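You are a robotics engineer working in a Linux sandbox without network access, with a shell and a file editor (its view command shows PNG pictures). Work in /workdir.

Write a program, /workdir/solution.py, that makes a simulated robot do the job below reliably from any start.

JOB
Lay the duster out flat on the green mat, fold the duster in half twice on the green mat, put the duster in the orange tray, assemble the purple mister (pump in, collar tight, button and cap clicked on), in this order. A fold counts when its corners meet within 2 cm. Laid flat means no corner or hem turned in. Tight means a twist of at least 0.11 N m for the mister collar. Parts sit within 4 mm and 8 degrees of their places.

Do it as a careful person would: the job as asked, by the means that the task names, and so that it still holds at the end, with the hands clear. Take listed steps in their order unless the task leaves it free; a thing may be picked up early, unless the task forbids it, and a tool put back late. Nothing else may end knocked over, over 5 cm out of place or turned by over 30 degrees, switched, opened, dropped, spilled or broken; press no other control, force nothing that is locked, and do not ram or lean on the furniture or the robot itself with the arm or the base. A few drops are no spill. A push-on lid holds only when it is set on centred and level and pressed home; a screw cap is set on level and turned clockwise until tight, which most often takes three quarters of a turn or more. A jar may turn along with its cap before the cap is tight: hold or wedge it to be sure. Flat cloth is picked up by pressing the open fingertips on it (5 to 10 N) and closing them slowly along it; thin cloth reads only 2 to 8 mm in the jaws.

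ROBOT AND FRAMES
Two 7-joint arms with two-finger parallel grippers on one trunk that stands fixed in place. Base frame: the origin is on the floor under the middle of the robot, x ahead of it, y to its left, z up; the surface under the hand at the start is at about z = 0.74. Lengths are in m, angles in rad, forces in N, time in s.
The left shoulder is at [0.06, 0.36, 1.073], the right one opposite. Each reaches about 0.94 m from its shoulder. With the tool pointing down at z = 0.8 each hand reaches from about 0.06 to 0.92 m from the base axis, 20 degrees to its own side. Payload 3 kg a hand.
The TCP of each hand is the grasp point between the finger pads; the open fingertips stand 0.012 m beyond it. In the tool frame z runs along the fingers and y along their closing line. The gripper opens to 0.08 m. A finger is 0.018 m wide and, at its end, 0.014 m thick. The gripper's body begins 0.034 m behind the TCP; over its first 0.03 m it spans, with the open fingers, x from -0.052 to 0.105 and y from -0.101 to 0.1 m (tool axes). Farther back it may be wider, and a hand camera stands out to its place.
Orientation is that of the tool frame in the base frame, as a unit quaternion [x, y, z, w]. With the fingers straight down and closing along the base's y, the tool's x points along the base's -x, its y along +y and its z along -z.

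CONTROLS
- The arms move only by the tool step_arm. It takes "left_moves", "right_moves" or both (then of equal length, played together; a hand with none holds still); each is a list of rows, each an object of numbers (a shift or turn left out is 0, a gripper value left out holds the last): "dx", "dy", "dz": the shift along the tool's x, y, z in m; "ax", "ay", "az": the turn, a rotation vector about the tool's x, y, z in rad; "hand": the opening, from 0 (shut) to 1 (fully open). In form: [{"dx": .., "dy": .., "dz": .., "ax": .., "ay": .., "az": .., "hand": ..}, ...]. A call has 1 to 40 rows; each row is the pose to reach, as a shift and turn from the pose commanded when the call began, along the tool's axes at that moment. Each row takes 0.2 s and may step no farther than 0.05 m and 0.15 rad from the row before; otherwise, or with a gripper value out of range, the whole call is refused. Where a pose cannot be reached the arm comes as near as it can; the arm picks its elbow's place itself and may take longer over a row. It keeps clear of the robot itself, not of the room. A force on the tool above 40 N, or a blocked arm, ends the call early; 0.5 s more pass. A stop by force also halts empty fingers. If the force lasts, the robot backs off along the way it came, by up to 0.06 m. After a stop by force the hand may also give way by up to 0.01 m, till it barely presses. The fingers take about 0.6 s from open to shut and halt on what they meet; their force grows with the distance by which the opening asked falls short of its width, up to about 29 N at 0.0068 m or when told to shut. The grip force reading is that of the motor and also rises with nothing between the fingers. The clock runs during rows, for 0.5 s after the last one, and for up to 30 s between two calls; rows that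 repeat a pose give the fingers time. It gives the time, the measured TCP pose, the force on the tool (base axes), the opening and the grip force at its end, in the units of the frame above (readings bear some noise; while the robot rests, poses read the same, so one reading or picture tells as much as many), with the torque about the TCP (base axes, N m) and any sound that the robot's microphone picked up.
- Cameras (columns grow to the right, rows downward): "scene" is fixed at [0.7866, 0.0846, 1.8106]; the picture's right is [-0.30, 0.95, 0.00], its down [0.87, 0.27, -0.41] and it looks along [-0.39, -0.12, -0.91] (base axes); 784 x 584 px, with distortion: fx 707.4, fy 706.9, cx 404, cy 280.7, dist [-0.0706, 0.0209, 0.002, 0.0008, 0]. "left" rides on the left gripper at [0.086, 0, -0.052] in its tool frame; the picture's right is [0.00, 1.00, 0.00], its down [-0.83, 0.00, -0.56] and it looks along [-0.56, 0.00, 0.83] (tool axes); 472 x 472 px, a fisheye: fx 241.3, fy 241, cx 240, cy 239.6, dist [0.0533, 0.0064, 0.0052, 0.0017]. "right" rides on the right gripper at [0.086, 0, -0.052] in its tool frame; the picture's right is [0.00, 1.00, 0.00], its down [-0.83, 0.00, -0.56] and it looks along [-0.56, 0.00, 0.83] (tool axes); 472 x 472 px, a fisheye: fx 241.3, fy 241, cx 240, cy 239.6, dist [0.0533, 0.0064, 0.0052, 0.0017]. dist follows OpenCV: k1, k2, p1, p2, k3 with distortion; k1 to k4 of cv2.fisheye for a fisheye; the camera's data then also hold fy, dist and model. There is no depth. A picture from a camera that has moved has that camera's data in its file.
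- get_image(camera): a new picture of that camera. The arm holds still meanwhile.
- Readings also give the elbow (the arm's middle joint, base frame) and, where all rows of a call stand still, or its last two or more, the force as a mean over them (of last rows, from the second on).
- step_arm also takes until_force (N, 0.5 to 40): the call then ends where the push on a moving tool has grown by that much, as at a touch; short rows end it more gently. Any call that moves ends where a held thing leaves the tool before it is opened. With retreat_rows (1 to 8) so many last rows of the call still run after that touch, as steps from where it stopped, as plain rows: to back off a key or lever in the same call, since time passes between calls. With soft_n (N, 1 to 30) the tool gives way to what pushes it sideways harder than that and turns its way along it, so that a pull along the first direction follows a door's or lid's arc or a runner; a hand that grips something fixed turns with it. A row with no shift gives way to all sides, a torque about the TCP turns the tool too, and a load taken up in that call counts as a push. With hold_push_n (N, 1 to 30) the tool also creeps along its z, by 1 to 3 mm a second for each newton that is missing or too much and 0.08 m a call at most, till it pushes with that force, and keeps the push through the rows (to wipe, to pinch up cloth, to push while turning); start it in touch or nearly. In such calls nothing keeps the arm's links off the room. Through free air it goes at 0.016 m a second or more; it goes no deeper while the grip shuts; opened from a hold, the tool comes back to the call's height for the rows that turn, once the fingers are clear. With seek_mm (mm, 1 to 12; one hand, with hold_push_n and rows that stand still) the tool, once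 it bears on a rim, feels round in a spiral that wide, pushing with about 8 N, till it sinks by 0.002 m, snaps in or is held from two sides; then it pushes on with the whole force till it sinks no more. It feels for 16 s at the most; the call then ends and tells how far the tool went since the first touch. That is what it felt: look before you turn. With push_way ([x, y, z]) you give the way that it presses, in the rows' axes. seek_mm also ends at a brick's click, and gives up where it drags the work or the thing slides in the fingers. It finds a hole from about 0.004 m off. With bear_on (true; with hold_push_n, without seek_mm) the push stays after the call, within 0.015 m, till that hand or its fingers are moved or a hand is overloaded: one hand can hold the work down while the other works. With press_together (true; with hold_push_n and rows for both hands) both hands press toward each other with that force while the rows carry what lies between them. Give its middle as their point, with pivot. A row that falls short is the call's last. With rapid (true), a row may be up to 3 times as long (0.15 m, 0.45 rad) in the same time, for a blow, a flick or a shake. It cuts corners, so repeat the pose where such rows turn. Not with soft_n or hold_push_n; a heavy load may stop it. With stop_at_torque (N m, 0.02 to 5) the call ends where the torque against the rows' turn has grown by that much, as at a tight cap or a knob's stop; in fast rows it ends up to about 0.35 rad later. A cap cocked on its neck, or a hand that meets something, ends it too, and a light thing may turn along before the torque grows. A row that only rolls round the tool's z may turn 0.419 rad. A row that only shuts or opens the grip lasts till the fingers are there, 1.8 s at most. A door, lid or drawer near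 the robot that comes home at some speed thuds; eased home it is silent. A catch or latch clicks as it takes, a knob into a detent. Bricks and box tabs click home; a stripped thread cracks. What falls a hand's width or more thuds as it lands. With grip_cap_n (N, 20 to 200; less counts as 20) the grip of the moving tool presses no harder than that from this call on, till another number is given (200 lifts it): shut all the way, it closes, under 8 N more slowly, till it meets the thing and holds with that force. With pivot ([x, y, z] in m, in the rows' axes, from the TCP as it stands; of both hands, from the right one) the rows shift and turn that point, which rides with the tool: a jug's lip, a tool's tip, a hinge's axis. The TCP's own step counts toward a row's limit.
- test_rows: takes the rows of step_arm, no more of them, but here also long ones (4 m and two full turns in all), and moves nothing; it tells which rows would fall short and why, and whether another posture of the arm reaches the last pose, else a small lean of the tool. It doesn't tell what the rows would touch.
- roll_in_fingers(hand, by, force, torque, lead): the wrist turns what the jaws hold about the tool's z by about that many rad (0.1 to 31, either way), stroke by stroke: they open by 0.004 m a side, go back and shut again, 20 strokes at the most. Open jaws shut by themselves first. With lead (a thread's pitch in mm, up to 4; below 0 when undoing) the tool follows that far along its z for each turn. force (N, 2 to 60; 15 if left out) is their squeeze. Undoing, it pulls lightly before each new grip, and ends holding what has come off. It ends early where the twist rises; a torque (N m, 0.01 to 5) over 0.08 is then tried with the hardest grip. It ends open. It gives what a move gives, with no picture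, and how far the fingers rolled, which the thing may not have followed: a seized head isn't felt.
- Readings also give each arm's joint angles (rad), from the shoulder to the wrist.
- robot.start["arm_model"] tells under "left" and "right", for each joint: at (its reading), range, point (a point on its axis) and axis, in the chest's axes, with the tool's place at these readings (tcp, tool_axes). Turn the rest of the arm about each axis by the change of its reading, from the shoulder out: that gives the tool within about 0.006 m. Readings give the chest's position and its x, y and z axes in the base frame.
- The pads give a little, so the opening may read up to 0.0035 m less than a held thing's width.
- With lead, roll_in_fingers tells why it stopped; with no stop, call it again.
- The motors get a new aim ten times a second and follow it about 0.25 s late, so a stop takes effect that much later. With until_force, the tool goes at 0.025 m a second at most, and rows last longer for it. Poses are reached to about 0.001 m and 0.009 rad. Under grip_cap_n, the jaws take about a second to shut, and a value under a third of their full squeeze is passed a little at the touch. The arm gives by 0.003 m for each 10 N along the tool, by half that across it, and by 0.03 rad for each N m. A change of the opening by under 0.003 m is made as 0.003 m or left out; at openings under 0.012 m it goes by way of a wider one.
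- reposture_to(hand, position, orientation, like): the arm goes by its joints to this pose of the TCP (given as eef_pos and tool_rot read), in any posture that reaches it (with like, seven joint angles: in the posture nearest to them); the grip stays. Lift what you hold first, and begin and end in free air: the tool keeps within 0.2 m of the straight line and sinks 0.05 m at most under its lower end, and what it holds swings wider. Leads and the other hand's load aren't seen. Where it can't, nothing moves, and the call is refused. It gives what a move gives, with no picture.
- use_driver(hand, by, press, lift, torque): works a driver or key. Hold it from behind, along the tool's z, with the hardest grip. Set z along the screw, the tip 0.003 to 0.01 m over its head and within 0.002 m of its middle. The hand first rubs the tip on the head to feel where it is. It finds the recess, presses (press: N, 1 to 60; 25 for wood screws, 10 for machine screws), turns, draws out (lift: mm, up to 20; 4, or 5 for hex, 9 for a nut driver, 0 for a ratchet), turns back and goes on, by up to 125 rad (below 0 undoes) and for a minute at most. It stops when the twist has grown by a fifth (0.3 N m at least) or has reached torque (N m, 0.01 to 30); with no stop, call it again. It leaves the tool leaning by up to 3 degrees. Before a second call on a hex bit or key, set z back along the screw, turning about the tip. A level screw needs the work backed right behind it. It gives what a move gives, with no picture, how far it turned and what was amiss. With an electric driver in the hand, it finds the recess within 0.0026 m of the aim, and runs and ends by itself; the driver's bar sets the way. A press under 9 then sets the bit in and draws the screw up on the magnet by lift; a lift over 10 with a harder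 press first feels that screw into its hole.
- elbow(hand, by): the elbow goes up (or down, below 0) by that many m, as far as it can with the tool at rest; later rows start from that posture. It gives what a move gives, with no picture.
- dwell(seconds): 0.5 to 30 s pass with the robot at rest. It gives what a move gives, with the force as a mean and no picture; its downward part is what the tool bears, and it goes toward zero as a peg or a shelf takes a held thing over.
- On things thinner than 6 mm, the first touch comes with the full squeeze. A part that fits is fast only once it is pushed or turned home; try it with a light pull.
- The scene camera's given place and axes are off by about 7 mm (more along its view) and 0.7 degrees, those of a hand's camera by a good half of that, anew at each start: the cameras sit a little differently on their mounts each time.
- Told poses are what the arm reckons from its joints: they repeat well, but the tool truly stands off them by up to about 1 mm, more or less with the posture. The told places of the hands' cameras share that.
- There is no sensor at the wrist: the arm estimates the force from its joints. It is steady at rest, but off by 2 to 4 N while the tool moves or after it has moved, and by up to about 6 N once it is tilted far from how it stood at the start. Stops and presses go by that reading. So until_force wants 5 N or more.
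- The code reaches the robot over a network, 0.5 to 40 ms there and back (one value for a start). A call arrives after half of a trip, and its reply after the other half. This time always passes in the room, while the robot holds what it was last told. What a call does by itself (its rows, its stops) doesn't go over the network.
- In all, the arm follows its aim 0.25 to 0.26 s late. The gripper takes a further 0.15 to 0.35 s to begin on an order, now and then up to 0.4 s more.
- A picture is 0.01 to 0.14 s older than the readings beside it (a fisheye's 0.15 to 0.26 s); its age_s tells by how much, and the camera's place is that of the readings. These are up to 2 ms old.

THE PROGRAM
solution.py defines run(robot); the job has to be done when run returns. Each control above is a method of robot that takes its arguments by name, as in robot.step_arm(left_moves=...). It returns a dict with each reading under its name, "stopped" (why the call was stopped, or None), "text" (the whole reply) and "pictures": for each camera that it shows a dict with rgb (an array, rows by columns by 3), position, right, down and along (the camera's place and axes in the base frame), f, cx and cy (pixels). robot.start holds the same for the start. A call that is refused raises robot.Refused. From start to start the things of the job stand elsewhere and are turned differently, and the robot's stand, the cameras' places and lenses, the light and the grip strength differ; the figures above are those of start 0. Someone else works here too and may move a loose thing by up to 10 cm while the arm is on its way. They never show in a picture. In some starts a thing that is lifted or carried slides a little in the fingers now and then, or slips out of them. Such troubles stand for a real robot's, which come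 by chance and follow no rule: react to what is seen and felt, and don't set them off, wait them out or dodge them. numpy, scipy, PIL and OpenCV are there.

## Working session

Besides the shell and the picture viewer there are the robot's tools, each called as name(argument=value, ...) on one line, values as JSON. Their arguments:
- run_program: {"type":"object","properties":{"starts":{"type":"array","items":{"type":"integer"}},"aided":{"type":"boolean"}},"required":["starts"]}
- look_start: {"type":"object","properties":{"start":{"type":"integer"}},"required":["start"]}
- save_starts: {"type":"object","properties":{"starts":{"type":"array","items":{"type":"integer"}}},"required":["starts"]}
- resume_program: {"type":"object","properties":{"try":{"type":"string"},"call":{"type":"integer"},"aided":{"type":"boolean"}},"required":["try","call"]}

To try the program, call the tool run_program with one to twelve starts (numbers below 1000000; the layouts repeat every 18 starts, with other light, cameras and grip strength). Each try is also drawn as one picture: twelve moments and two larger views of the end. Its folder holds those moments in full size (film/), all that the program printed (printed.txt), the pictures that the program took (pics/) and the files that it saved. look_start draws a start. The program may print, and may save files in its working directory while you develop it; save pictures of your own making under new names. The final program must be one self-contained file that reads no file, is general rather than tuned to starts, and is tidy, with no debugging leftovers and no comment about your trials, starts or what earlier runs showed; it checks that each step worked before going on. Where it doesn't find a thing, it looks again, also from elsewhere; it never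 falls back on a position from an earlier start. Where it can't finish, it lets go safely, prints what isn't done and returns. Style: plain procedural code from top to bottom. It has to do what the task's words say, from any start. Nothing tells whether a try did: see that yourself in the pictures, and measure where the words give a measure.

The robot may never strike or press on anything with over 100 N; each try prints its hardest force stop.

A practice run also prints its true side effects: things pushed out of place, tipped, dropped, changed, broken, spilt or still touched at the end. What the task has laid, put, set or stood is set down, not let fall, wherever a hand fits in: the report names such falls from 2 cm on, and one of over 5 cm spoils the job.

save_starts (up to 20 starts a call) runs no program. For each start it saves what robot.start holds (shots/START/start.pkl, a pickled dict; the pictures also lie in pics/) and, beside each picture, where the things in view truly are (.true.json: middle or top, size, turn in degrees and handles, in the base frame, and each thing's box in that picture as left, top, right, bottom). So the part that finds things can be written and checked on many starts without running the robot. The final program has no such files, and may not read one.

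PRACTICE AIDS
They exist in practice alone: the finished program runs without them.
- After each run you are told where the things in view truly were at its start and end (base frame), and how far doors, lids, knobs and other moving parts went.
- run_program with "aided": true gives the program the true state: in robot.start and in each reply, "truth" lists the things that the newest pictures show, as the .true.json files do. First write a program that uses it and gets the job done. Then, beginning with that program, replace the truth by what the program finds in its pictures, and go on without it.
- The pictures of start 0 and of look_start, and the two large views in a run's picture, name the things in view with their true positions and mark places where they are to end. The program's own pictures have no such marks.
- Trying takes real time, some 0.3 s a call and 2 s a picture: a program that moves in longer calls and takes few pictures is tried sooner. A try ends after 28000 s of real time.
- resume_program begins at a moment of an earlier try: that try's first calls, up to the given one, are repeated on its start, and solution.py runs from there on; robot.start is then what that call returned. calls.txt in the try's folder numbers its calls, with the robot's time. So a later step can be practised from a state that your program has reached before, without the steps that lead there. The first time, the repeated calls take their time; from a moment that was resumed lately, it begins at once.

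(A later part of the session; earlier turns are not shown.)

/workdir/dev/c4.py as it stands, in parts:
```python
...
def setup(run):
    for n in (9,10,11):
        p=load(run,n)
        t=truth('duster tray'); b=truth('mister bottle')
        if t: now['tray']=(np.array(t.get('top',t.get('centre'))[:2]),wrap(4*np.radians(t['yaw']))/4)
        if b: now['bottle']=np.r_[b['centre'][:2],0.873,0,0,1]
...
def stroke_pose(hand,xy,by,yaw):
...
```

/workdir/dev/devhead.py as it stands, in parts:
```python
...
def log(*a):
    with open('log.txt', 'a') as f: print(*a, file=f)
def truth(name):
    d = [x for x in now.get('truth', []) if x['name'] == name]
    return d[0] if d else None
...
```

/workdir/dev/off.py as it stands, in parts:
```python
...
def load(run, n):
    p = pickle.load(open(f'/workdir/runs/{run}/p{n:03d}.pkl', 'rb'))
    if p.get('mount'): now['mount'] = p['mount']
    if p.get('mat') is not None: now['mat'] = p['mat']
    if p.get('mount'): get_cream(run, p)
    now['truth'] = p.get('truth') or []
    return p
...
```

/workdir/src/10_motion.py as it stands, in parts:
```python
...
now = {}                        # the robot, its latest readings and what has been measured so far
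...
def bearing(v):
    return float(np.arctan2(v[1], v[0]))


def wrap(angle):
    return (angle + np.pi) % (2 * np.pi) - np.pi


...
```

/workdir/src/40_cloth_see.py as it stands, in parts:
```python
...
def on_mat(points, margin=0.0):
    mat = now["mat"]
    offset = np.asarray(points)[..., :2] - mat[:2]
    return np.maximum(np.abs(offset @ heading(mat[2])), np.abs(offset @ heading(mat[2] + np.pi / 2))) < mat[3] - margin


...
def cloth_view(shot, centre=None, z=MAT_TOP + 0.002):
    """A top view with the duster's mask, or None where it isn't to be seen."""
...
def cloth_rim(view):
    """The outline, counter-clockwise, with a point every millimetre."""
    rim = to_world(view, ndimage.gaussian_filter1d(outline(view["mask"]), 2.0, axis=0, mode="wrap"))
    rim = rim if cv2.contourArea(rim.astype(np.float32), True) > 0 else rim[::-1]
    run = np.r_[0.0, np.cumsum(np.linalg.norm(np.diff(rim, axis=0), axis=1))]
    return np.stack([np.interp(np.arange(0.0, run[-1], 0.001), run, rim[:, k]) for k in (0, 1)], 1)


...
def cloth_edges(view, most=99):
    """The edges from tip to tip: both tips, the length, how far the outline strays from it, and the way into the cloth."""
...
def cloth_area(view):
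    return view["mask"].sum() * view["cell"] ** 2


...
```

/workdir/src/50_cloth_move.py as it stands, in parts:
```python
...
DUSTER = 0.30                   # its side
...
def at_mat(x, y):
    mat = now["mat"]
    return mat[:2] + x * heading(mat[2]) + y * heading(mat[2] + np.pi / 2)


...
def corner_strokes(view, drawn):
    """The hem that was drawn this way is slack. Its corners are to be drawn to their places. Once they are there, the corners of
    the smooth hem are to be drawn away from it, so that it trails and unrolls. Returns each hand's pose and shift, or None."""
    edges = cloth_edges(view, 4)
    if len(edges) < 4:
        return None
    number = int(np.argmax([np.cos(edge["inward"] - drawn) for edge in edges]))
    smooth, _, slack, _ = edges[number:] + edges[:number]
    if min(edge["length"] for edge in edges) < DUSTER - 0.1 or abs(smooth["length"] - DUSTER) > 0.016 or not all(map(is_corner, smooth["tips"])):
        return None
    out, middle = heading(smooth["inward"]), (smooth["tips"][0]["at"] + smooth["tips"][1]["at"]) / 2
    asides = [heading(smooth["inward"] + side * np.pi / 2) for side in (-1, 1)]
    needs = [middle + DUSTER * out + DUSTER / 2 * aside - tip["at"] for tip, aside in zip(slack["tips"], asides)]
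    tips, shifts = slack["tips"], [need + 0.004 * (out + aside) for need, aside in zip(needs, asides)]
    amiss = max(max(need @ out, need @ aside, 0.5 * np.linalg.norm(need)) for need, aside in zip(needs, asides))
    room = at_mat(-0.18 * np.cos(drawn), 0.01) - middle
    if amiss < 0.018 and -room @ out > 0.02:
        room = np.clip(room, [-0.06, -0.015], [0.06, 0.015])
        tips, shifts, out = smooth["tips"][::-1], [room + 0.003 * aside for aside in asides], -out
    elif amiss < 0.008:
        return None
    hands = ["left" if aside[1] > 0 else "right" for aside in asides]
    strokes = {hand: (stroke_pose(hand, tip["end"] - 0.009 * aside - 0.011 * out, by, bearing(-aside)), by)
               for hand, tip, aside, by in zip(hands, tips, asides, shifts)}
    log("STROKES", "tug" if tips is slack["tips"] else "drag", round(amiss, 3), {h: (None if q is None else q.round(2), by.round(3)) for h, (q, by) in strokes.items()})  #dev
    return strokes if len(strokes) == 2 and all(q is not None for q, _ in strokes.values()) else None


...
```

```bash
cd /workdir; sed -n 286,424p src/50_cloth_move.py; cat src/40_cloth_see.py
```

```text
    let_go([hand])


def take_second_corner():
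    """Laid down by both hands, the duster is a triangle. Its tip is the corner next to the right hand's."""
    taut, way = np.clip(hands_apart(), 0.22, 0.4), 0.12
    span = min(taut, 0.29)
    end = at_mat(-0.125, -0.115) + span / 2 * heading(way + np.pi / 2)
    move_pair([held_pair(end + 0.12 * heading(way), way, 1.15, taut, 0.0)], 0.05, 0.2, rest=2)
    arc = [held_pair(middle, way, z, span, 0.0) for middle, z in laying_arc(end + 0.28 * heading(way), end, 1.01, 0.8)]
    if not hang_up(arc[0]) or not lay_down(arc[1:]):
        return False
    set_jaws({"left": 0.04})
    aside = shifted(pose(at_mat(-0.135, -0.125), 0.815, np.pi / 2), [0, 0, 0, 0, 0.1, -0.35])
    creep("left", shifted(tool("left"), [0.03, 0, 0.1]), step=0.04)
    swing("right", aside)
    view = cloth_view(look_from("left", view_pose("left", at_mat(0.01, 0.1), 1.14, -0.3, 0.4)))
    tips = [] if view is None else [tip for tip in cloth_tips(view) if is_corner(tip, 2.0)]
    tips = [tip for tip in tips if 0.17 < np.linalg.norm(tip["at"] - aside[:2]) < 0.32 and tip["behind"] @ unit(aside[:2] - tip["at"]) > 0.8]
    log("APEX", now["npic"], [(t["at"] - now["mat"][:2], t["angle"], np.linalg.norm(t["at"] - aside[:2])) for t in tips], truth("duster"))  #dev
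    if not tips:
        return False
    tip = min(tips, key=lambda tip: bearing(tip["at"] - aside[:2]))
    inward = heading(bearing(tip["behind"]) - np.pi / 2)
    return pinch({"left": corner_pose("left", tip["at"], tip["behind"], inward)})


def hem_grips(view, inward):
    """The two hands' poses on the ends of the hem from which the duster lies this way; None if they can't take it."""
    rim = cloth_rim(view)
    first, last = (np.argmax(rim @ heading(inward + side * 0.75 * np.pi)) for side in (1, -1))
    hem = np.roll(rim, -first, 0)[:(last - first) % len(rim)]
    if np.linalg.norm(rim[last] - rim[first]) < 0.19:
        return None
    hem = hem[len(hem) // 5:-len(hem) // 5]
    along = np.linalg.svd(hem - hem.mean(0), full_matrices=False)[2][0]
    along, inward = along * np.sign(along[1]), along[::-1] * [1, -1]
    inward = inward * np.sign(inward @ (rim.mean(0) - hem.mean(0)))
    line = np.arange(-46, 47) * view["cell"]
    offsets = np.stack(np.meshgrid(line, line, indexing="ij"), -1)
    pads = (np.abs(offsets @ along) < END_INSET - 0.002) & (np.abs(offsets @ inward) < HEM_INSET - 0.002)
    places = cell_places(view)
    places = places[(cv2.erode(view["mask"].astype(np.uint8), pads.astype(np.uint8)) > 0) & on_mat(places, 0.012)]
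    if len(places) < 100:
        return None
    poses = {hand: pinch_pose(hand, places[np.argmax(places @ (SIDE[hand] * along - inward))],
                              bearing(-SIDE[hand] * along) + np.array([0.0, 0.12, -0.12, 0.24, -0.24])) for hand in HANDS}
    log("HEM", round(float(np.linalg.norm(rim[last] - rim[first])), 3), round(bearing(inward), 2), {h: None if q is None else (q[:2] - now["mat"][:2]).round(3) for h, q in poses.items()})  #dev
    if any(q is None for q in poses.values()) or np.linalg.norm((poses["left"] - poses["right"])[:2]) < 0.16:
        return None
    return poses


def spread_out(drawn):
    """The hands hold a hem by its ends. They hang the duster up and draw it this way onto the mat, so that the trailing hem lies smooth."""
    ahead = np.cos(drawn)
    start = at_mat(np.clip(now["mat"][0] - 0.2 * ahead, 0.31, 0.845) - now["mat"][0], 0.02)
    if lift(HANDS, 0.12) or not hang_up(held_pair(start, 0.0, 1.0, max(0.2, hands_apart() - 0.012))):
        return False
    span = pull_taut(DUSTER - 0.025)
    if not lay_down([held_pair(middle, 0.0, z, span) for middle, z in laying_arc(start, at_mat(0.1 * ahead, 0.02), 1.0, TOUCH + FLAP)]):
        return False
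    put_hem_down(HANDS, heading(drawn))
    return True


def is_flat(view, stray):
    """Whether the duster lies on the mat with four full corners and four straight hems of the full length."""
    edges = cloth_edges(view)
    return (len(edges) == 4 and cloth_area(view) > 0.962 * DUSTER ** 2 and on_mat(cloth_rim(view), -0.002).all()
            and all(is_corner(edge["tips"][0], 0.72) and edge["stray"] < stray and abs(edge["length"] - DUSTER) < 0.011 for edge in edges))


def lay_flat(view):
    """Begins with this view of the duster. Returns the view of the flat duster, or None."""
    hangings, passes, strokes, drawn, least = 0, 0, 0, 0.0, 0.8
    while view is not None:
        if time.time() > now.get("until", np.inf): return None  #dev
        share = cloth_area(view) / DUSTER ** 2
        corners = corner_strokes(view, drawn) if share > least and strokes < 4 else None
        if is_flat(view, 0.009 if corners else 0.0115):
            break
        poses = hem_grips(view, drawn) if share > least and passes < (5 if share > 0.69 else 2) and not corners else None
        done = True
        if corners:
            tug(corners)
            strokes += 1
        elif poses:
            passes, strokes = passes + 1, 0
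            if not pinch(poses) and max(map(opening, HANDS)) < 0.02:
                let_go(HANDS, WIDE)
            else:
                drawn = np.pi - drawn
                done = holding(HANDS) and spread_out(drawn)
        elif hangings < 12:
            hangings, passes, strokes, drawn, least = hangings + 1, 0, 0, 0.0, 0.47
            done = take_any_edge(view, hangings - 1) and take_lowest_corner() and take_second_corner() and spread_out(drawn)
        else:
            return None
        if not done:
            log("MISS")  #dev
            give_up_grips()
            drawn, least = 0.0, 0.8
        view = find_duster()
    return view


# ---------------------------------------------------------------- folding

LENGTHWISE = -np.pi / 6         # the way along the duster once it is folded
SCOOP = 0.045                   # so much of an edge is pushed up into the jaws


def fold_once(view):
    """The hands lift the middle line till the halves hang together, and draw them onto the mat."""
    edges = sorted(cloth_edges(view, 4), key=lambda edge: np.sin(edge["inward"]))
    left, right = edge_middle(edges[0]), edge_middle(edges[-1])
    across, turns = unit(left - right), np.array([0.0, 0.12, -0.12, 0.24, -0.24])
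    if not pinch({"left": pinch_pose("left", left - 0.017 * across, bearing(-across) + turns),
                  "right": pinch_pose("right", right + 0.017 * across, bearing(across) + turns)}, FIRM, 0.045):
        return let_go(HANDS, 0.045)
    hang, span, way = MAT_TOP + TIP + DUSTER / 2 - 0.014, hands_apart() - 0.004, LENGTHWISE + np.pi / 2
    if move_pair([held_pair((left + right) / 2, bearing(across) - np.pi / 2, hang + 0.025, span)], 0.04, 0.14):
        return give_up_grips()
    span = pull_taut(span + 0.024) + 0.003
    end = at_mat(np.clip(0.58 - now["mat"][0], -0.022, 0.025), -0.02) + (DUSTER / 4 - 0.022) * heading(way)
    arc = [held_pair(place, way, z, span) for place, z in laying_arc(end - 0.165 * heading(way), end, hang, TOUCH + 0.006)]
    if not hang_up(arc[0]) or not lay_down(arc[1:]):
        return give_up_grips()
    return let_go(HANDS, 0.03)


def pin_and_set(poses, inward, width):
    """The jaws go slowly to this width, while the finger that lies this way keeps its place. The poses are those for shut jaws."""
    for _ in range(5):
        rows = {}
        for hand, q in poses.items():
            widths = np.linspace(opening(hand), width, 13)[[*range(13), 12]]
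            rows[hand + "_moves"] = [row_to(tool(hand), shifted(q, -was / 2 * inward), aim) for was, aim in zip(widths, widths[1:])]
# ---------------------------------------------------------------- seeing the duster

STRIPES = 0.0353                # from one red stripe to the next


def on_mat(points, margin=0.0):
    mat = now["mat"]
    offset = np.asarray(points)[..., :2] - mat[:2]
    return np.maximum(np.abs(offset @ heading(mat[2])), np.abs(offset @ heading(mat[2] + np.pi / 2))) < mat[3] - margin


def cell_places(view):
    return to_world(view, np.stack(np.meshgrid(*map(np.arange, view["seen"].shape[::-1])), -1))


def dye(rgb, camera):
    """The picture's redness and blueness against those of the table, and where it shows the duster's red."""
    red, blue, _ = np.stack(tints(rgb)) - now["cream"][camera][:, None, None]
    return red, blue, opened((red > 0.3) & (blue > -0.2) & (blue < 0.3), 1)


def cloth_view(shot, centre=None, z=MAT_TOP + 0.002):
    """A top view with the duster's mask, or None where it isn't to be seen."""
    view = top_view(shot, now["mat"][:2] if centre is None else centre, 0.29, z)
    red, blue, dyed = dye(view["rgb"], shot["camera"])
    mat = on_mat(cell_places(view), 0.004) & view["seen"]
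    green = mat & (red < -0.35)
    bare = np.median(red[green]) if green.sum() > 500 else -0.55
    dyed &= view["seen"]
    woven = closed(dyed, 14)
    mask = opened(np.where(mat, (red > 0.55 * bare) & (blue < 0.45) & grown(dyed, 24), woven), 2)
    found = [p for p in patches(mask, 3000) if (p & dyed).sum() > 0.35 * p.sum()]
    if not found:
        return None
    view.update(mask=ndimage.binary_fill_holes(found[0]), red=red)
    return view


def cloth_rim(view):
    """The outline, counter-clockwise, with a point every millimetre."""
    rim = to_world(view, ndimage.gaussian_filter1d(outline(view["mask"]), 2.0, axis=0, mode="wrap"))
    rim = rim if cv2.contourArea(rim.astype(np.float32), True) > 0 else rim[::-1]
    run = np.r_[0.0, np.cumsum(np.linalg.norm(np.diff(rim, axis=0), axis=1))]
    return np.stack([np.interp(np.arange(0.0, run[-1], 0.001), run, rim[:, k]) for k in (0, 1)], 1)


def cloth_tips(view, most=99):
    """The outline's tips, counter-clockwise: where their two edges would meet, the ways along these, and the outline to the next tip.
    Where there are too many, those are left out that add the least to the area between them."""
    rim = cloth_rim(view)
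    ahead, behind = np.roll(rim, -35, 0) - rim, np.roll(rim, 35, 0) - rim
    angles = (np.arctan2(behind[:, 1], behind[:, 0]) - np.arctan2(ahead[:, 1], ahead[:, 0])) % (2 * np.pi)
    found = np.flatnonzero((angles == ndimage.minimum_filter1d(angles, 70, mode="wrap")) & (angles < 2.25))
    while len(found) > most:
        found = np.delete(found, np.argmax([cv2.contourArea(np.delete(rim[found], i, 0).astype(np.float32)) for i in range(len(found))]))
    tips = []
    for index, following in zip(found, np.r_[found[1:], found[:1] + len(rim)]):
        runs = [rim[(index + way * np.arange(14, 72)) % len(rim)] for way in (1, -1)]
        ways = [np.linalg.svd(run - run.mean(0), full_matrices=False)[2][0] for run in runs]
        ways = [way * np.sign(way @ (run[-1] - run[0])) for way, run in zip(ways, runs)]
        steps = np.linalg.lstsq(np.c_[ways[0], -ways[1]], runs[1].mean(0) - runs[0].mean(0), rcond=None)[0]
        meeting = runs[0].mean(0) + steps[0] * ways[0]
        blunt = np.linalg.norm(meeting - rim[index])
        tips.append({"at": meeting if blunt < 0.02 else rim[index], "end": rim[index], "ahead": ways[0], "behind": ways[1],
                     "blunt": blunt, "angle": (bearing(ways[1]) - bearing(ways[0])) % (2 * np.pi), "edge": rim[np.arange(index, following) % len(rim)]})
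    return tips


def is_corner(tip, leeway=1.0):
    return abs(tip["angle"] - np.pi / 2) < 0.3 * leeway and tip["blunt"] < 0.012 * leeway


def cloth_edges(view, most=99):
    """The edges from tip to tip: both tips, the length, how far the outline strays from it, and the way into the cloth."""
    tips = cloth_tips(view, most)
    edges = []
    for first, second in zip(tips, tips[1:] + tips[:1]):
        inward = bearing(second["at"] - first["at"]) + np.pi / 2
        edges.append({"tips": (first, second), "length": np.linalg.norm(second["at"] - first["at"]), "inward": wrap(inward),
                      "stray": np.abs((first["edge"] - first["at"]) @ heading(inward)).max()})
    return edges


def edge_middle(edge):
    """The point of the outline halfway between the edge's tips."""
    first, second = (tip["at"] for tip in edge["tips"])
    line = edge["tips"][0]["edge"]
    return line[np.argmin(np.abs((line - (first + second) / 2) @ (second - first)))]


def cloth_area(view):
    return view["mask"].sum() * view["cell"] ** 2


def outer_corner(view, spot, outward):
    """Where the outermost edges of the layers meet, and the way that this corner points; it is looked for near this spot and way."""
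    rim = cloth_rim(view)
    rim = rim[np.linalg.norm(rim - spot, axis=1) < 0.15]
    if len(rim) < 100:
        return None
    rim = rim[np.linalg.norm(rim - rim[np.argmax(rim @ heading(outward))], axis=1) < 0.085]
    fits = []
    for way in outward + np.arange(-0.4, 0.4, 0.01):
        normals = np.array([heading(way - np.pi / 4), heading(way + np.pi / 4)])
        reach = (rim @ normals.T).max(0)
        fits.append(((reach - rim @ normals.T).min(1).mean(), reach @ normals, way))
    log("CORNER", now.get("npic"), spot, round(outward, 2), min(fits, key=lambda fit: fit[0]), truth("duster"))  #dev
    return min(fits, key=lambda fit: fit[0])[1:]


def stripes(view, corner, inward):
    """The top layer's stripes that run across this way: how evenly they lie where they are worst (1 is quite even),
    and how far inside the corner they begin."""
    inner = ndimage.distance_transform_edt(view["mask"]) * view["cell"]
    weight, places = (inner > 0.004).astype(np.float32), cell_places(view) - corner
    wave = np.exp(-2j * np.pi * (places @ heading(inward) / STRIPES - 0.25))

    def local(values):
        return ndimage.gaussian_filter(values * weight, 0.017 / view["cell"]) / (ndimage.gaussian_filter(weight, 0.017 / view["cell"]) + 1e-6)

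    signal = (view["red"] - local(view["red"])) * wave
    near, inside = local(signal.real) + 1j * local(signal.imag), inner > 0.014
    mean, start = near[inside].mean(), near[inside & (np.linalg.norm(places, axis=-1) < 0.07)].sum()
    return (near[inside] / mean).real.min(), -np.angle(start) * STRIPES / (2 * np.pi)
```

```bash
cd /workdir; cat dev/c4.py dev/off.py dev/devhead.py dev/show.py dev/mh.py; cat src/15_hand.py
```

```text
exec(open('/workdir/dev/off.py').read())
st=pickle.load(open(glob.glob('/workdir/shots/*/start.pkl')[0],'rb'))
now.update({k:v for k,v in st.items() if k!='pictures'})
import re
def setup(run):
    for n in (9,10,11):
        p=load(run,n)
        t=truth('duster tray'); b=truth('mister bottle')
        if t: now['tray']=(np.array(t.get('top',t.get('centre'))[:2]),wrap(4*np.radians(t['yaw']))/4)
        if b: now['bottle']=np.r_[b['centre'][:2],0.873,0,0,1]
old=stroke_pose
def stroke_pose(hand,xy,by,yaw):
    q=old(hand,xy,by,yaw)
    if q is None:
        print('  NONE',hand,xy.round(3),by.round(3),'mat',now['mat'][:2].round(3),'tray',now['tray'][0])
        for turn in np.arange(-2.2,2.3,0.4):
            ends = [leaned_to_reach(hand, pose(spot, TOUCH, yaw + turn, 0.1)) for spot in (xy, xy + by)]
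            q = unwound(hand, max(ends, key=lambda q: np.linalg.norm(q[4:])))
            tips = finger_points(q, 0.0)
            low = tips[:, 2].min() + 0.003 * max(0.0, np.linalg.norm(q[4:]) - 0.1)
            q = shifted(q, np.r_[xy - tips[tips[:, 2] < low + 0.002, :2].mean(0), MAT_TOP + 0.001 - low])
            if V: print('    ',q.round(2),[(int(can_reach(hand, one)),int(is_clear(one))) for one in (q, shifted(q, by))],round(stretch(hand,shifted(q,by)),3),body_points(q)[:, 2].min().round(3))
        return None
    return q
if __name__=='__main__':
  for run,n,drawn,V in (('090_start46',51,np.pi,1),('090_start53',63,np.pi,1),('090_start43',54,0,1),('090_start46',22,np.pi,0)):
    setup(run); v=cloth_view(load(run,n)); corner_strokes(v,drawn)
"""exec this for offline work"""
import sys, glob
sys.path.insert(0, '/workdir/dev')
exec(open('/workdir/dev/devhead.py').read() + ''.join(open(f).read() for f in sorted(glob.glob('/workdir/src/*.py'))))
from mont import mont
def log(*a): print(*a)
np.set_printoptions(suppress=True, linewidth=200)
def load(run, n):
    p = pickle.load(open(f'/workdir/runs/{run}/p{n:03d}.pkl', 'rb'))
    if p.get('mount'): now['mount'] = p['mount']
    if p.get('mat') is not None: now['mat'] = p['mat']
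    if p.get('mount'): get_cream(run, p)
    now['truth'] = p.get('truth') or []
    return p
def bgr(rgb, gain=1.0): return np.ascontiguousarray(np.clip(rgb[..., ::-1] * float(gain), 0, 255).astype(np.uint8))
import time, pickle, os, sys
def log(*a):
    with open('log.txt', 'a') as f: print(*a, file=f)
def truth(name):
    d = [x for x in now.get('truth', []) if x['name'] == name]
    return d[0] if d else None
def log_call(control, arguments, reply, started):
    now['calls'] = now.get('calls', 0) + 1
    with open('moves.pkl', 'ab') as f: pickle.dump((control, arguments, {k: v for k, v in reply.items() if k.startswith(('left_', 'right_', 'time', 'stopped'))}), f)
    if control == 'get_image':
        log(f"#{now['calls']} image {arguments['camera']} -> p{now.get('npic', 0) + 1:03d}"); return
    hs = [h for h in HANDS if h + '_moves' in arguments or arguments.get('hand') == h]
    opts = {k: v for k, v in arguments.items() if not k.endswith('_moves') and k != 'rapid'}
    n = max([len(v) for k, v in arguments.items() if k.endswith('_moves')] + [0])
    s = f"#{now['calls']} t={now['time']:.1f} ({time.time() - started:.0f}s) {control if control != 'step_arm' else ''} n{n} {opts or ''}"
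    for h in hs:
        s += f" {h[0].upper()} {np.round(tool(h)[:3], 4).tolist()} {np.round(tool(h)[3:], 2).tolist()} F{now[h + '_force']} w{opening(h)} J{np.round(now[h + '_joint angles'], 1).tolist()}"
    extra = [l for l in reply['text'].split('\n') if not l.startswith(('time', 'left_', 'right_', 'chest', 'left joints', 'right joints', 'truth'))]
    log(s, ('| ' + ' '.join(extra)[:260]) if extra else '')
def keep_picture(shot):
    now['npic'] = now.get('npic', 0) + 1
    pickle.dump(dict(shot, truth=now.get('truth'), mat=now.get('mat'), mount=now.get('mount'), cream=now.get('cream'), call=now['calls']), open(f"p{now['npic']:03d}.pkl", 'wb'))
def begin(robot):
    now.clear(); now.update({k: v for k, v in robot.start.items() if k != 'pictures'}, robot=robot)
def start_number():
    return int(os.getcwd().split('start')[-1])
def restore(run, n):
    p = pickle.load(open(f'/workdir/runs/{run}/p{n:03d}.pkl', 'rb')); now['mat'] = p['mat']; now['mount'] = p['mount']
    get_cream(run, p)
def get_cream(run, p):
    if p.get('cream'): now['cream'] = p['cream']; return
    if now.get('cream_of') == run.split('_')[1]: return
    import glob
    for r in [run] + [os.path.basename(d) for d in sorted(glob.glob('/workdir/runs/*_' + run.split('_')[1]))[::-1]]:
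        if not os.path.exists(f'/workdir/runs/{r}/p008.pkl'): continue
        ps = [pickle.load(open(f'/workdir/runs/{r}/p{n:03d}.pkl', 'rb')) for n in range(1, 9)]
        if ps[0].get('mount') is None and [q['camera'][0] for q in ps] == list('rrrrllll'):
            measure_table_colour(ps); now['cream_of'] = run.split('_')[1]; return
def show(v,tag='flat?'):
    if v is None: log('LOOK',now['npic'],tag,'call',now['calls'],'t',now['time'],0); return
    log('LOOK',now['npic'],tag,'call',now['calls'],'t',now['time'],round(cloth_area(v)/0.09,3),[(int(e['length']*1000),int(e['stray']*1000)) for e in cloth_edges(v)],truth('duster'))
def gaps(way):
    if not truth('duster'): return ('no truth',)
    c=np.array(truth('duster')['own_corners']); m=c.mean(0)
    return 'along',((c-m)[:,:2]@heading(way)*1000).round(),'across',((c-m)[:,:2]@heading(way+np.pi/2)*1000).round(),'z',(c[:,2]*1000-743).round(),'xy',round(1000*max(np.linalg.norm((a-b)[:2]) for a in c for b in c)),'max',round(1000*max(np.linalg.norm(a-b) for a in c for b in c))
def pair_gaps():
    if not truth('duster'): return None
    c=np.array(truth('duster')['own_corners']); d=np.linalg.norm(c[:,None]-c,axis=2)+np.eye(4)
    return (d.min(1)*1000).round()
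NAME={'bottle':'mister bottle','pump':'mister pump','collar':'mister collar','button':'spray button','cap':'mister cap'}
OFF={'bottle':0.0625,'pump':0.052,'collar':-0.003,'button':0,'cap':0}
def error_of(kind,part):
    kind=kind.split()[0]; t=truth(NAME[kind])
    return None if t is None else ((part[:3]-OFF[kind]*part[3:]-t['centre'])*1000).round(1)
def check_held(hand,kind,held,tag):
    if not now.get('truth'): return
    shot=picture(hand); t=truth(NAME[kind]); b=truth('mister bottle'); p=truth('mister pump')
    part=out_of_hand(tool(hand),held); e=error_of(kind,part)
    seen,share=fit_part([shot],kind,part,(0.003,0.003,0.003,0.1),(6,3,2,1.5))
    log(tag,kind,'p%d'%now['npic'],'call',now['calls'],'err(tool)',None if e is None else (e@axes(tool(hand))).round(1),'seen',((into_hand(tool(hand),seen)-held)*[1000,1000,1000,57,57,57]).round(1),round(share,2),'true',t and (t['centre'],t['tilt']),'bottle',b and b['centre'][:2],'pump',p and p['centre'])
def in_tool(hand,kind,part):
    e=error_of(kind,part)
    return None if e is None else (e@axes(tool(hand))).round(1)
def keep_note(**k):
    pickle.dump(k,open(f"n{now['npic']:03d}.pkl",'wb'))
def true_offset(kind):
    t=truth(NAME[kind]); b=truth('mister bottle'); p=truth('mister pump')
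    if t is None or b is None: return None
    return ((np.array(t['centre'])-b['centre'])[:2]*1000).round(1), t['centre'][2], t['tilt'], 'bottle', b['centre'][:2], b['tilt'], 'pump', p and (((np.array(p['centre'])-b['centre'])[:2]*1000).round(1), p['tilt'])
def dev_stage():
    view=look_at_duster(); pts=cell_places(view)[view['mask']][::20]
    c=[at_mat(x,y) for x in np.arange(-0.15,0.16,0.03) for y in np.arange(-0.13,0.14,0.03)]
    c=[p for p in c if 0.42<p[0]<0.62 and p[1]<0.2]
    now['stage']=max(c,key=lambda p:min(np.linalg.norm(pts-p,axis=1).min(),0.11)-0.1*p[1])
    log('STAGE',now['stage'],np.linalg.norm(pts-now['stage'],axis=1).min())
# ---------------------------------------------------------------- the hand's shape, in the tool frame

def block(x, y, z):
    lines = [np.linspace(low, high, int(np.ceil((high - low) / 0.009)) + 1) for low, high in (x, y, z)]
    grid = np.stack(np.meshgrid(*lines, indexing="ij"), -1)
    shell = np.ones(grid.shape[:3], bool)
    shell[1:-1, 1:-1, 1:-1] = False
    return grid[shell]


BODY = np.concatenate([block((-0.021, 0.021), (-0.102, 0.102), (-0.07, -0.034)),
                       block((-0.032, 0.032), (-0.102, 0.102), (-0.105, -0.07)),
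                       block((-0.053, -0.028), (-0.017, 0.017), (-0.078, -0.038)),
                       block((0.073, 0.109), (-0.016, 0.016), (-0.08, -0.044)),
                       block((0.03, 0.073), (-0.012, 0.012), (-0.1, -0.06)),
                       block((-0.045, 0.045), (-0.045, 0.045), (-0.2, -0.105)),
                       block((-0.07, -0.03), (-0.07, -0.03), (-0.14, -0.1))])
FINGER = np.array([[x, share * np.interp(z, [-0.034, 0.0, TIP], [0.026, 0.016, 0.014]), z]
                   for x in (-0.0095, -0.003, 0.003, 0.0095) for share in (0.0, 0.33, 0.67, 1.0)
                   for z in np.linspace(-0.034, TIP, 9)])


def body_points(q):
    return q[:3] + BODY @ axes(q).T


def finger_points(q, width):
    one = FINGER + [0.0, width / 2, 0.0]
    return q[:3] + np.concatenate([one, one * [1, -1, 1]]) @ axes(q).T
```

```bash
cd /workdir; cp src/50_cloth_move.py dev/old50n.py; python3 - <<'EOF'
p='src/50_cloth_move.py'; s=open(p).read()
def rep(a,b):
    global s
    assert s.count(a)==1,(s.count(a),a)
    s=s.replace(a,b)
rep('''    room = at_mat(-0.18 * np.cos(drawn), 0.01) - middle
    if amiss < 0.018 and -room @ out > 0.02:
        room = np.clip(room, [-0.06, -0.015], [0.06, 0.015])
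        tips, shifts, out = smooth["tips"][::-1], [room + 0.003 * aside for aside in asides], -out
    elif amiss < 0.008:
        return None
    hands = ["left" if aside[1] > 0 else "right" for aside in asides]
    strokes = {hand: (stroke_pose(hand, tip["end"] - 0.009 * aside - 0.011 * out, by, bearing(-aside)), by)
               for hand, tip, aside, by in zip(hands, tips, asides, shifts)}
    log("STROKES", "tug" if tips is slack["tips"] else "drag", round(amiss, 3), {h: (None if q is None else q.round(2), by.round(3)) for h, (q, by) in strokes.items()})  #dev
    return strokes if len(strokes) == 2 and all(q is not None for q, _ in strokes.values()) else None
''','''    room, insets = np.clip(at_mat(-0.178 * np.cos(drawn), 0.01) - middle, [-0.06, -0.015], [0.06, 0.015]), [0.011]
    if amiss < 0.018 and -room @ out > 0.02:
        skew = np.clip(DUSTER / 2 * wrap(smooth["inward"] - drawn - now["mat"][2]), -0.015, 0.015)
        shifts = [room + 0.003 * aside + side * skew * out for side, aside in zip((-1, 1), asides)]
        tips, out, insets = smooth["tips"][::-1], -out, [0.011, 0.03, 0.05, 0.07]
    elif amiss < 0.008:
        return None
    strokes = {}
    for tip, aside, by in zip(tips, asides, shifts):
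        hand = "left" if aside[1] > 0 else "right"
        for inset in insets:
            q = None if hand in strokes else stroke_pose(hand, tip["end"] - 0.009 * aside - inset * out, by, bearing(-aside))
            if q is not None:
                strokes[hand] = q, by
                log("INSET", hand, inset) if inset > 0.02 else 0  #dev
    log("STROKES", "tug" if tips is slack["tips"] else "drag", round(amiss, 3), {h: (q.round(2), by.round(3)) for h, (q, by) in strokes.items()})  #dev
    return strokes if len(strokes) == 2 else None
''')
open(p,'w').write(s)
EOF
cat > dev/c5.py <<'EOF'
import sys
src=open('/workdir/dev/c4.py').read().split("if __name__")[0]
exec(src); V=0
for run,n,drawn in (('090_start46',51,np.pi),('090_start53',63,np.pi),('090_start43',54,0),('090_start46',22,np.pi)):
    setup(run); v=cloth_view(load(run,n)); t=time.time(); r=corner_strokes(v,drawn); print(run,n,r is not None,round(time.time()-t,1))
for run,ns in (('38',(59,)),('41',(58,66)),('42',(41,42,54,55)),('49',(59,64,69)),('51',(84,))):
  for n in ns:
    v=cloth_view(load('090_start'+run,n)); E=cloth_edges(v); t=truth('duster')
    print(run,n,round(cloth_area(v)/.09,3),on_mat(cloth_rim(v),-0.002).all(),[(int(e['length']*1000),round(e['stray']*1000,1),round(e['tips'][0]['blunt']*1000,1),round(e['tips'][0]['angle']-np.pi/2,2)) for e in E],t['lies_open'],(np.array(t['own_corners'])[:,2]*1000-743).round())
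EOF
python3 dev/c5.py
```

```text
  NONE right [0.742 0.039] [ 0.048 -0.004] mat [0.626 0.168] tray [ 0.742 -0.175]
INSET right 0.03
STROKES drag 0.008 {'left': (array([ 0.75,  0.31,  0.76, -1.59,  0.1 , -0.  ]), array([0.041, 0.003])), 'right': (array([ 0.73,  0.04,  0.76,  1.55,  0.06, -0.28]), array([ 0.048, -0.004]))}
090_start46 51 True 0.1
  NONE right [0.771 0.044] [ 0.064 -0.008] mat [0.675 0.168] tray [ 0.814 -0.163]
  NONE right [0.752 0.045] [ 0.064 -0.008] mat [0.675 0.168] tray [ 0.814 -0.163]
INSET right 0.05
STROKES drag 0.007 {'left': (array([ 0.78,  0.32,  0.76, -1.6 ,  0.1 , -0.06]), array([ 0.056, -0.002])), 'right': (array([ 0.74,  0.05,  0.76,  3.74,  0.22, -0.38]), array([ 0.064, -0.008]))}
090_start53 63 True 0.6
STROKES tug 0.025 {'right': (array([ 0.68,  0.09,  0.76,  1.65, -0.09, -0.02]), array([ 0.003, -0.003])), 'left': (array([ 0.63,  0.36,  0.76, -1.49,  0.1 ,  0.01]), array([0.028, 0.007]))}
090_start43 54 True 0.0
090_start46 22 False 0.0
38 59 1.006 True [(302, np.float64(2.1), np.float64(2.8), -0.03), (304, np.float64(21.4), np.float64(3.6), -0.01), (278, np.float64(2.9), np.float64(2.3), 0.47), (298, np.float64(2.6), np.float64(4.5), 0.0)] 1.0 [ 1. 13.  1.  6.]
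41 58 1.014 True [(304, np.float64(2.6), np.float64(5.4), 0.0), (302, np.float64(12.2), np.float64(4.6), -0.03), (302, np.float64(4.1), np.float64(13.4), -0.01), (300, np.float64(4.1), np.float64(3.6), -0.02)] 1.0 [1. 1. 4. 1.]
41 66 1.014 True [(302, np.float64(4.6), np.float64(5.5), -0.04), (302, np.float64(10.9), np.float64(5.7), -0.03), (302, np.float64(3.0), np.float64(11.9), -0.04), (304, np.float64(3.1), np.float64(3.8), -0.01)] 1.0 [1. 1. 1. 1.]
42 41 0.999 True [(299, np.float64(11.1), np.float64(5.8), -0.04), (308, np.float64(3.7), np.float64(7.0), -0.19), (299, np.float64(4.2), np.float64(4.9), -0.03), (304, np.float64(3.5), np.float64(1.2), -0.01)] 0.98 [1. 1. 6. 1.]
42 42 1.007 True [(300, np.float64(11.8), np.float64(5.3), -0.01), (301, np.float64(2.2), np.float64(12.4), 0.0), (300, np.float64(3.2), np.float64(4.1), -0.04), (304, np.float64(3.1), np.float64(2.2), -0.02)] 0.99 [1. 1. 7. 1.]
42 54 0.99 True [(300, np.float64(8.7), np.float64(8.7), 0.01), (305, np.float64(3.2), np.float64(6.0), -0.09), (285, np.float64(4.0), np.float64(5.1), 0.1), (298, np.float64(2.4), np.float64(1.0), 0.05)] 0.97 [ 2. 16.  4.  1.]
42 55 1.004 True [(299, np.float64(11.6), np.float64(7.0), 0.0), (302, np.float64(4.0), np.float64(12.0), -0.02), (295, np.float64(4.4), np.float64(6.2), 0.09), (300, np.float64(2.2), np.float64(0.7), 0.04)] 0.98 [ 2. 16.  4.  1.]
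49 59 1.006 True [(305, np.float64(3.8), np.float64(11.0), -0.05), (300, np.float64(4.7), np.float64(2.7), -0.05), (302, np.float64(3.7), np.float64(4.0), -0.06), (302, np.float64(9.7), np.float64(3.9), -0.02)] 0.97 [ 1. 11.  3.  2.]
49 64 1.009 True [(303, np.float64(10.3), np.float64(10.6), -0.01), (301, np.float64(3.7), np.float64(1.7), -0.05), (301, np.float64(2.2), np.float64(3.2), -0.02), (301, np.float64(3.1), np.float64(3.0), -0.03)] 0.98 [ 2. 10.  2.  2.]
49 69 1.0 True [(304, np.float64(10.5), np.float64(10.9), -0.02), (298, np.float64(10.3), np.float64(3.1), -0.06), (300, np.float64(3.0), np.float64(4.2), -0.06), (302, np.float64(3.1), np.float64(3.7), -0.02)] 0.98 [ 1. 10.  3.  2.]
51 84 0.988 True [(300, np.float64(7.6), np.float64(5.9), -0.01), (300, np.float64(3.8), np.float64(8.5), 0.0), (303, np.float64(2.8), np.float64(5.4), -0.04), (291, np.float64(4.6), np.float64(3.1), -0.01)] 0.97 [1. 8. 4. 1.]
```

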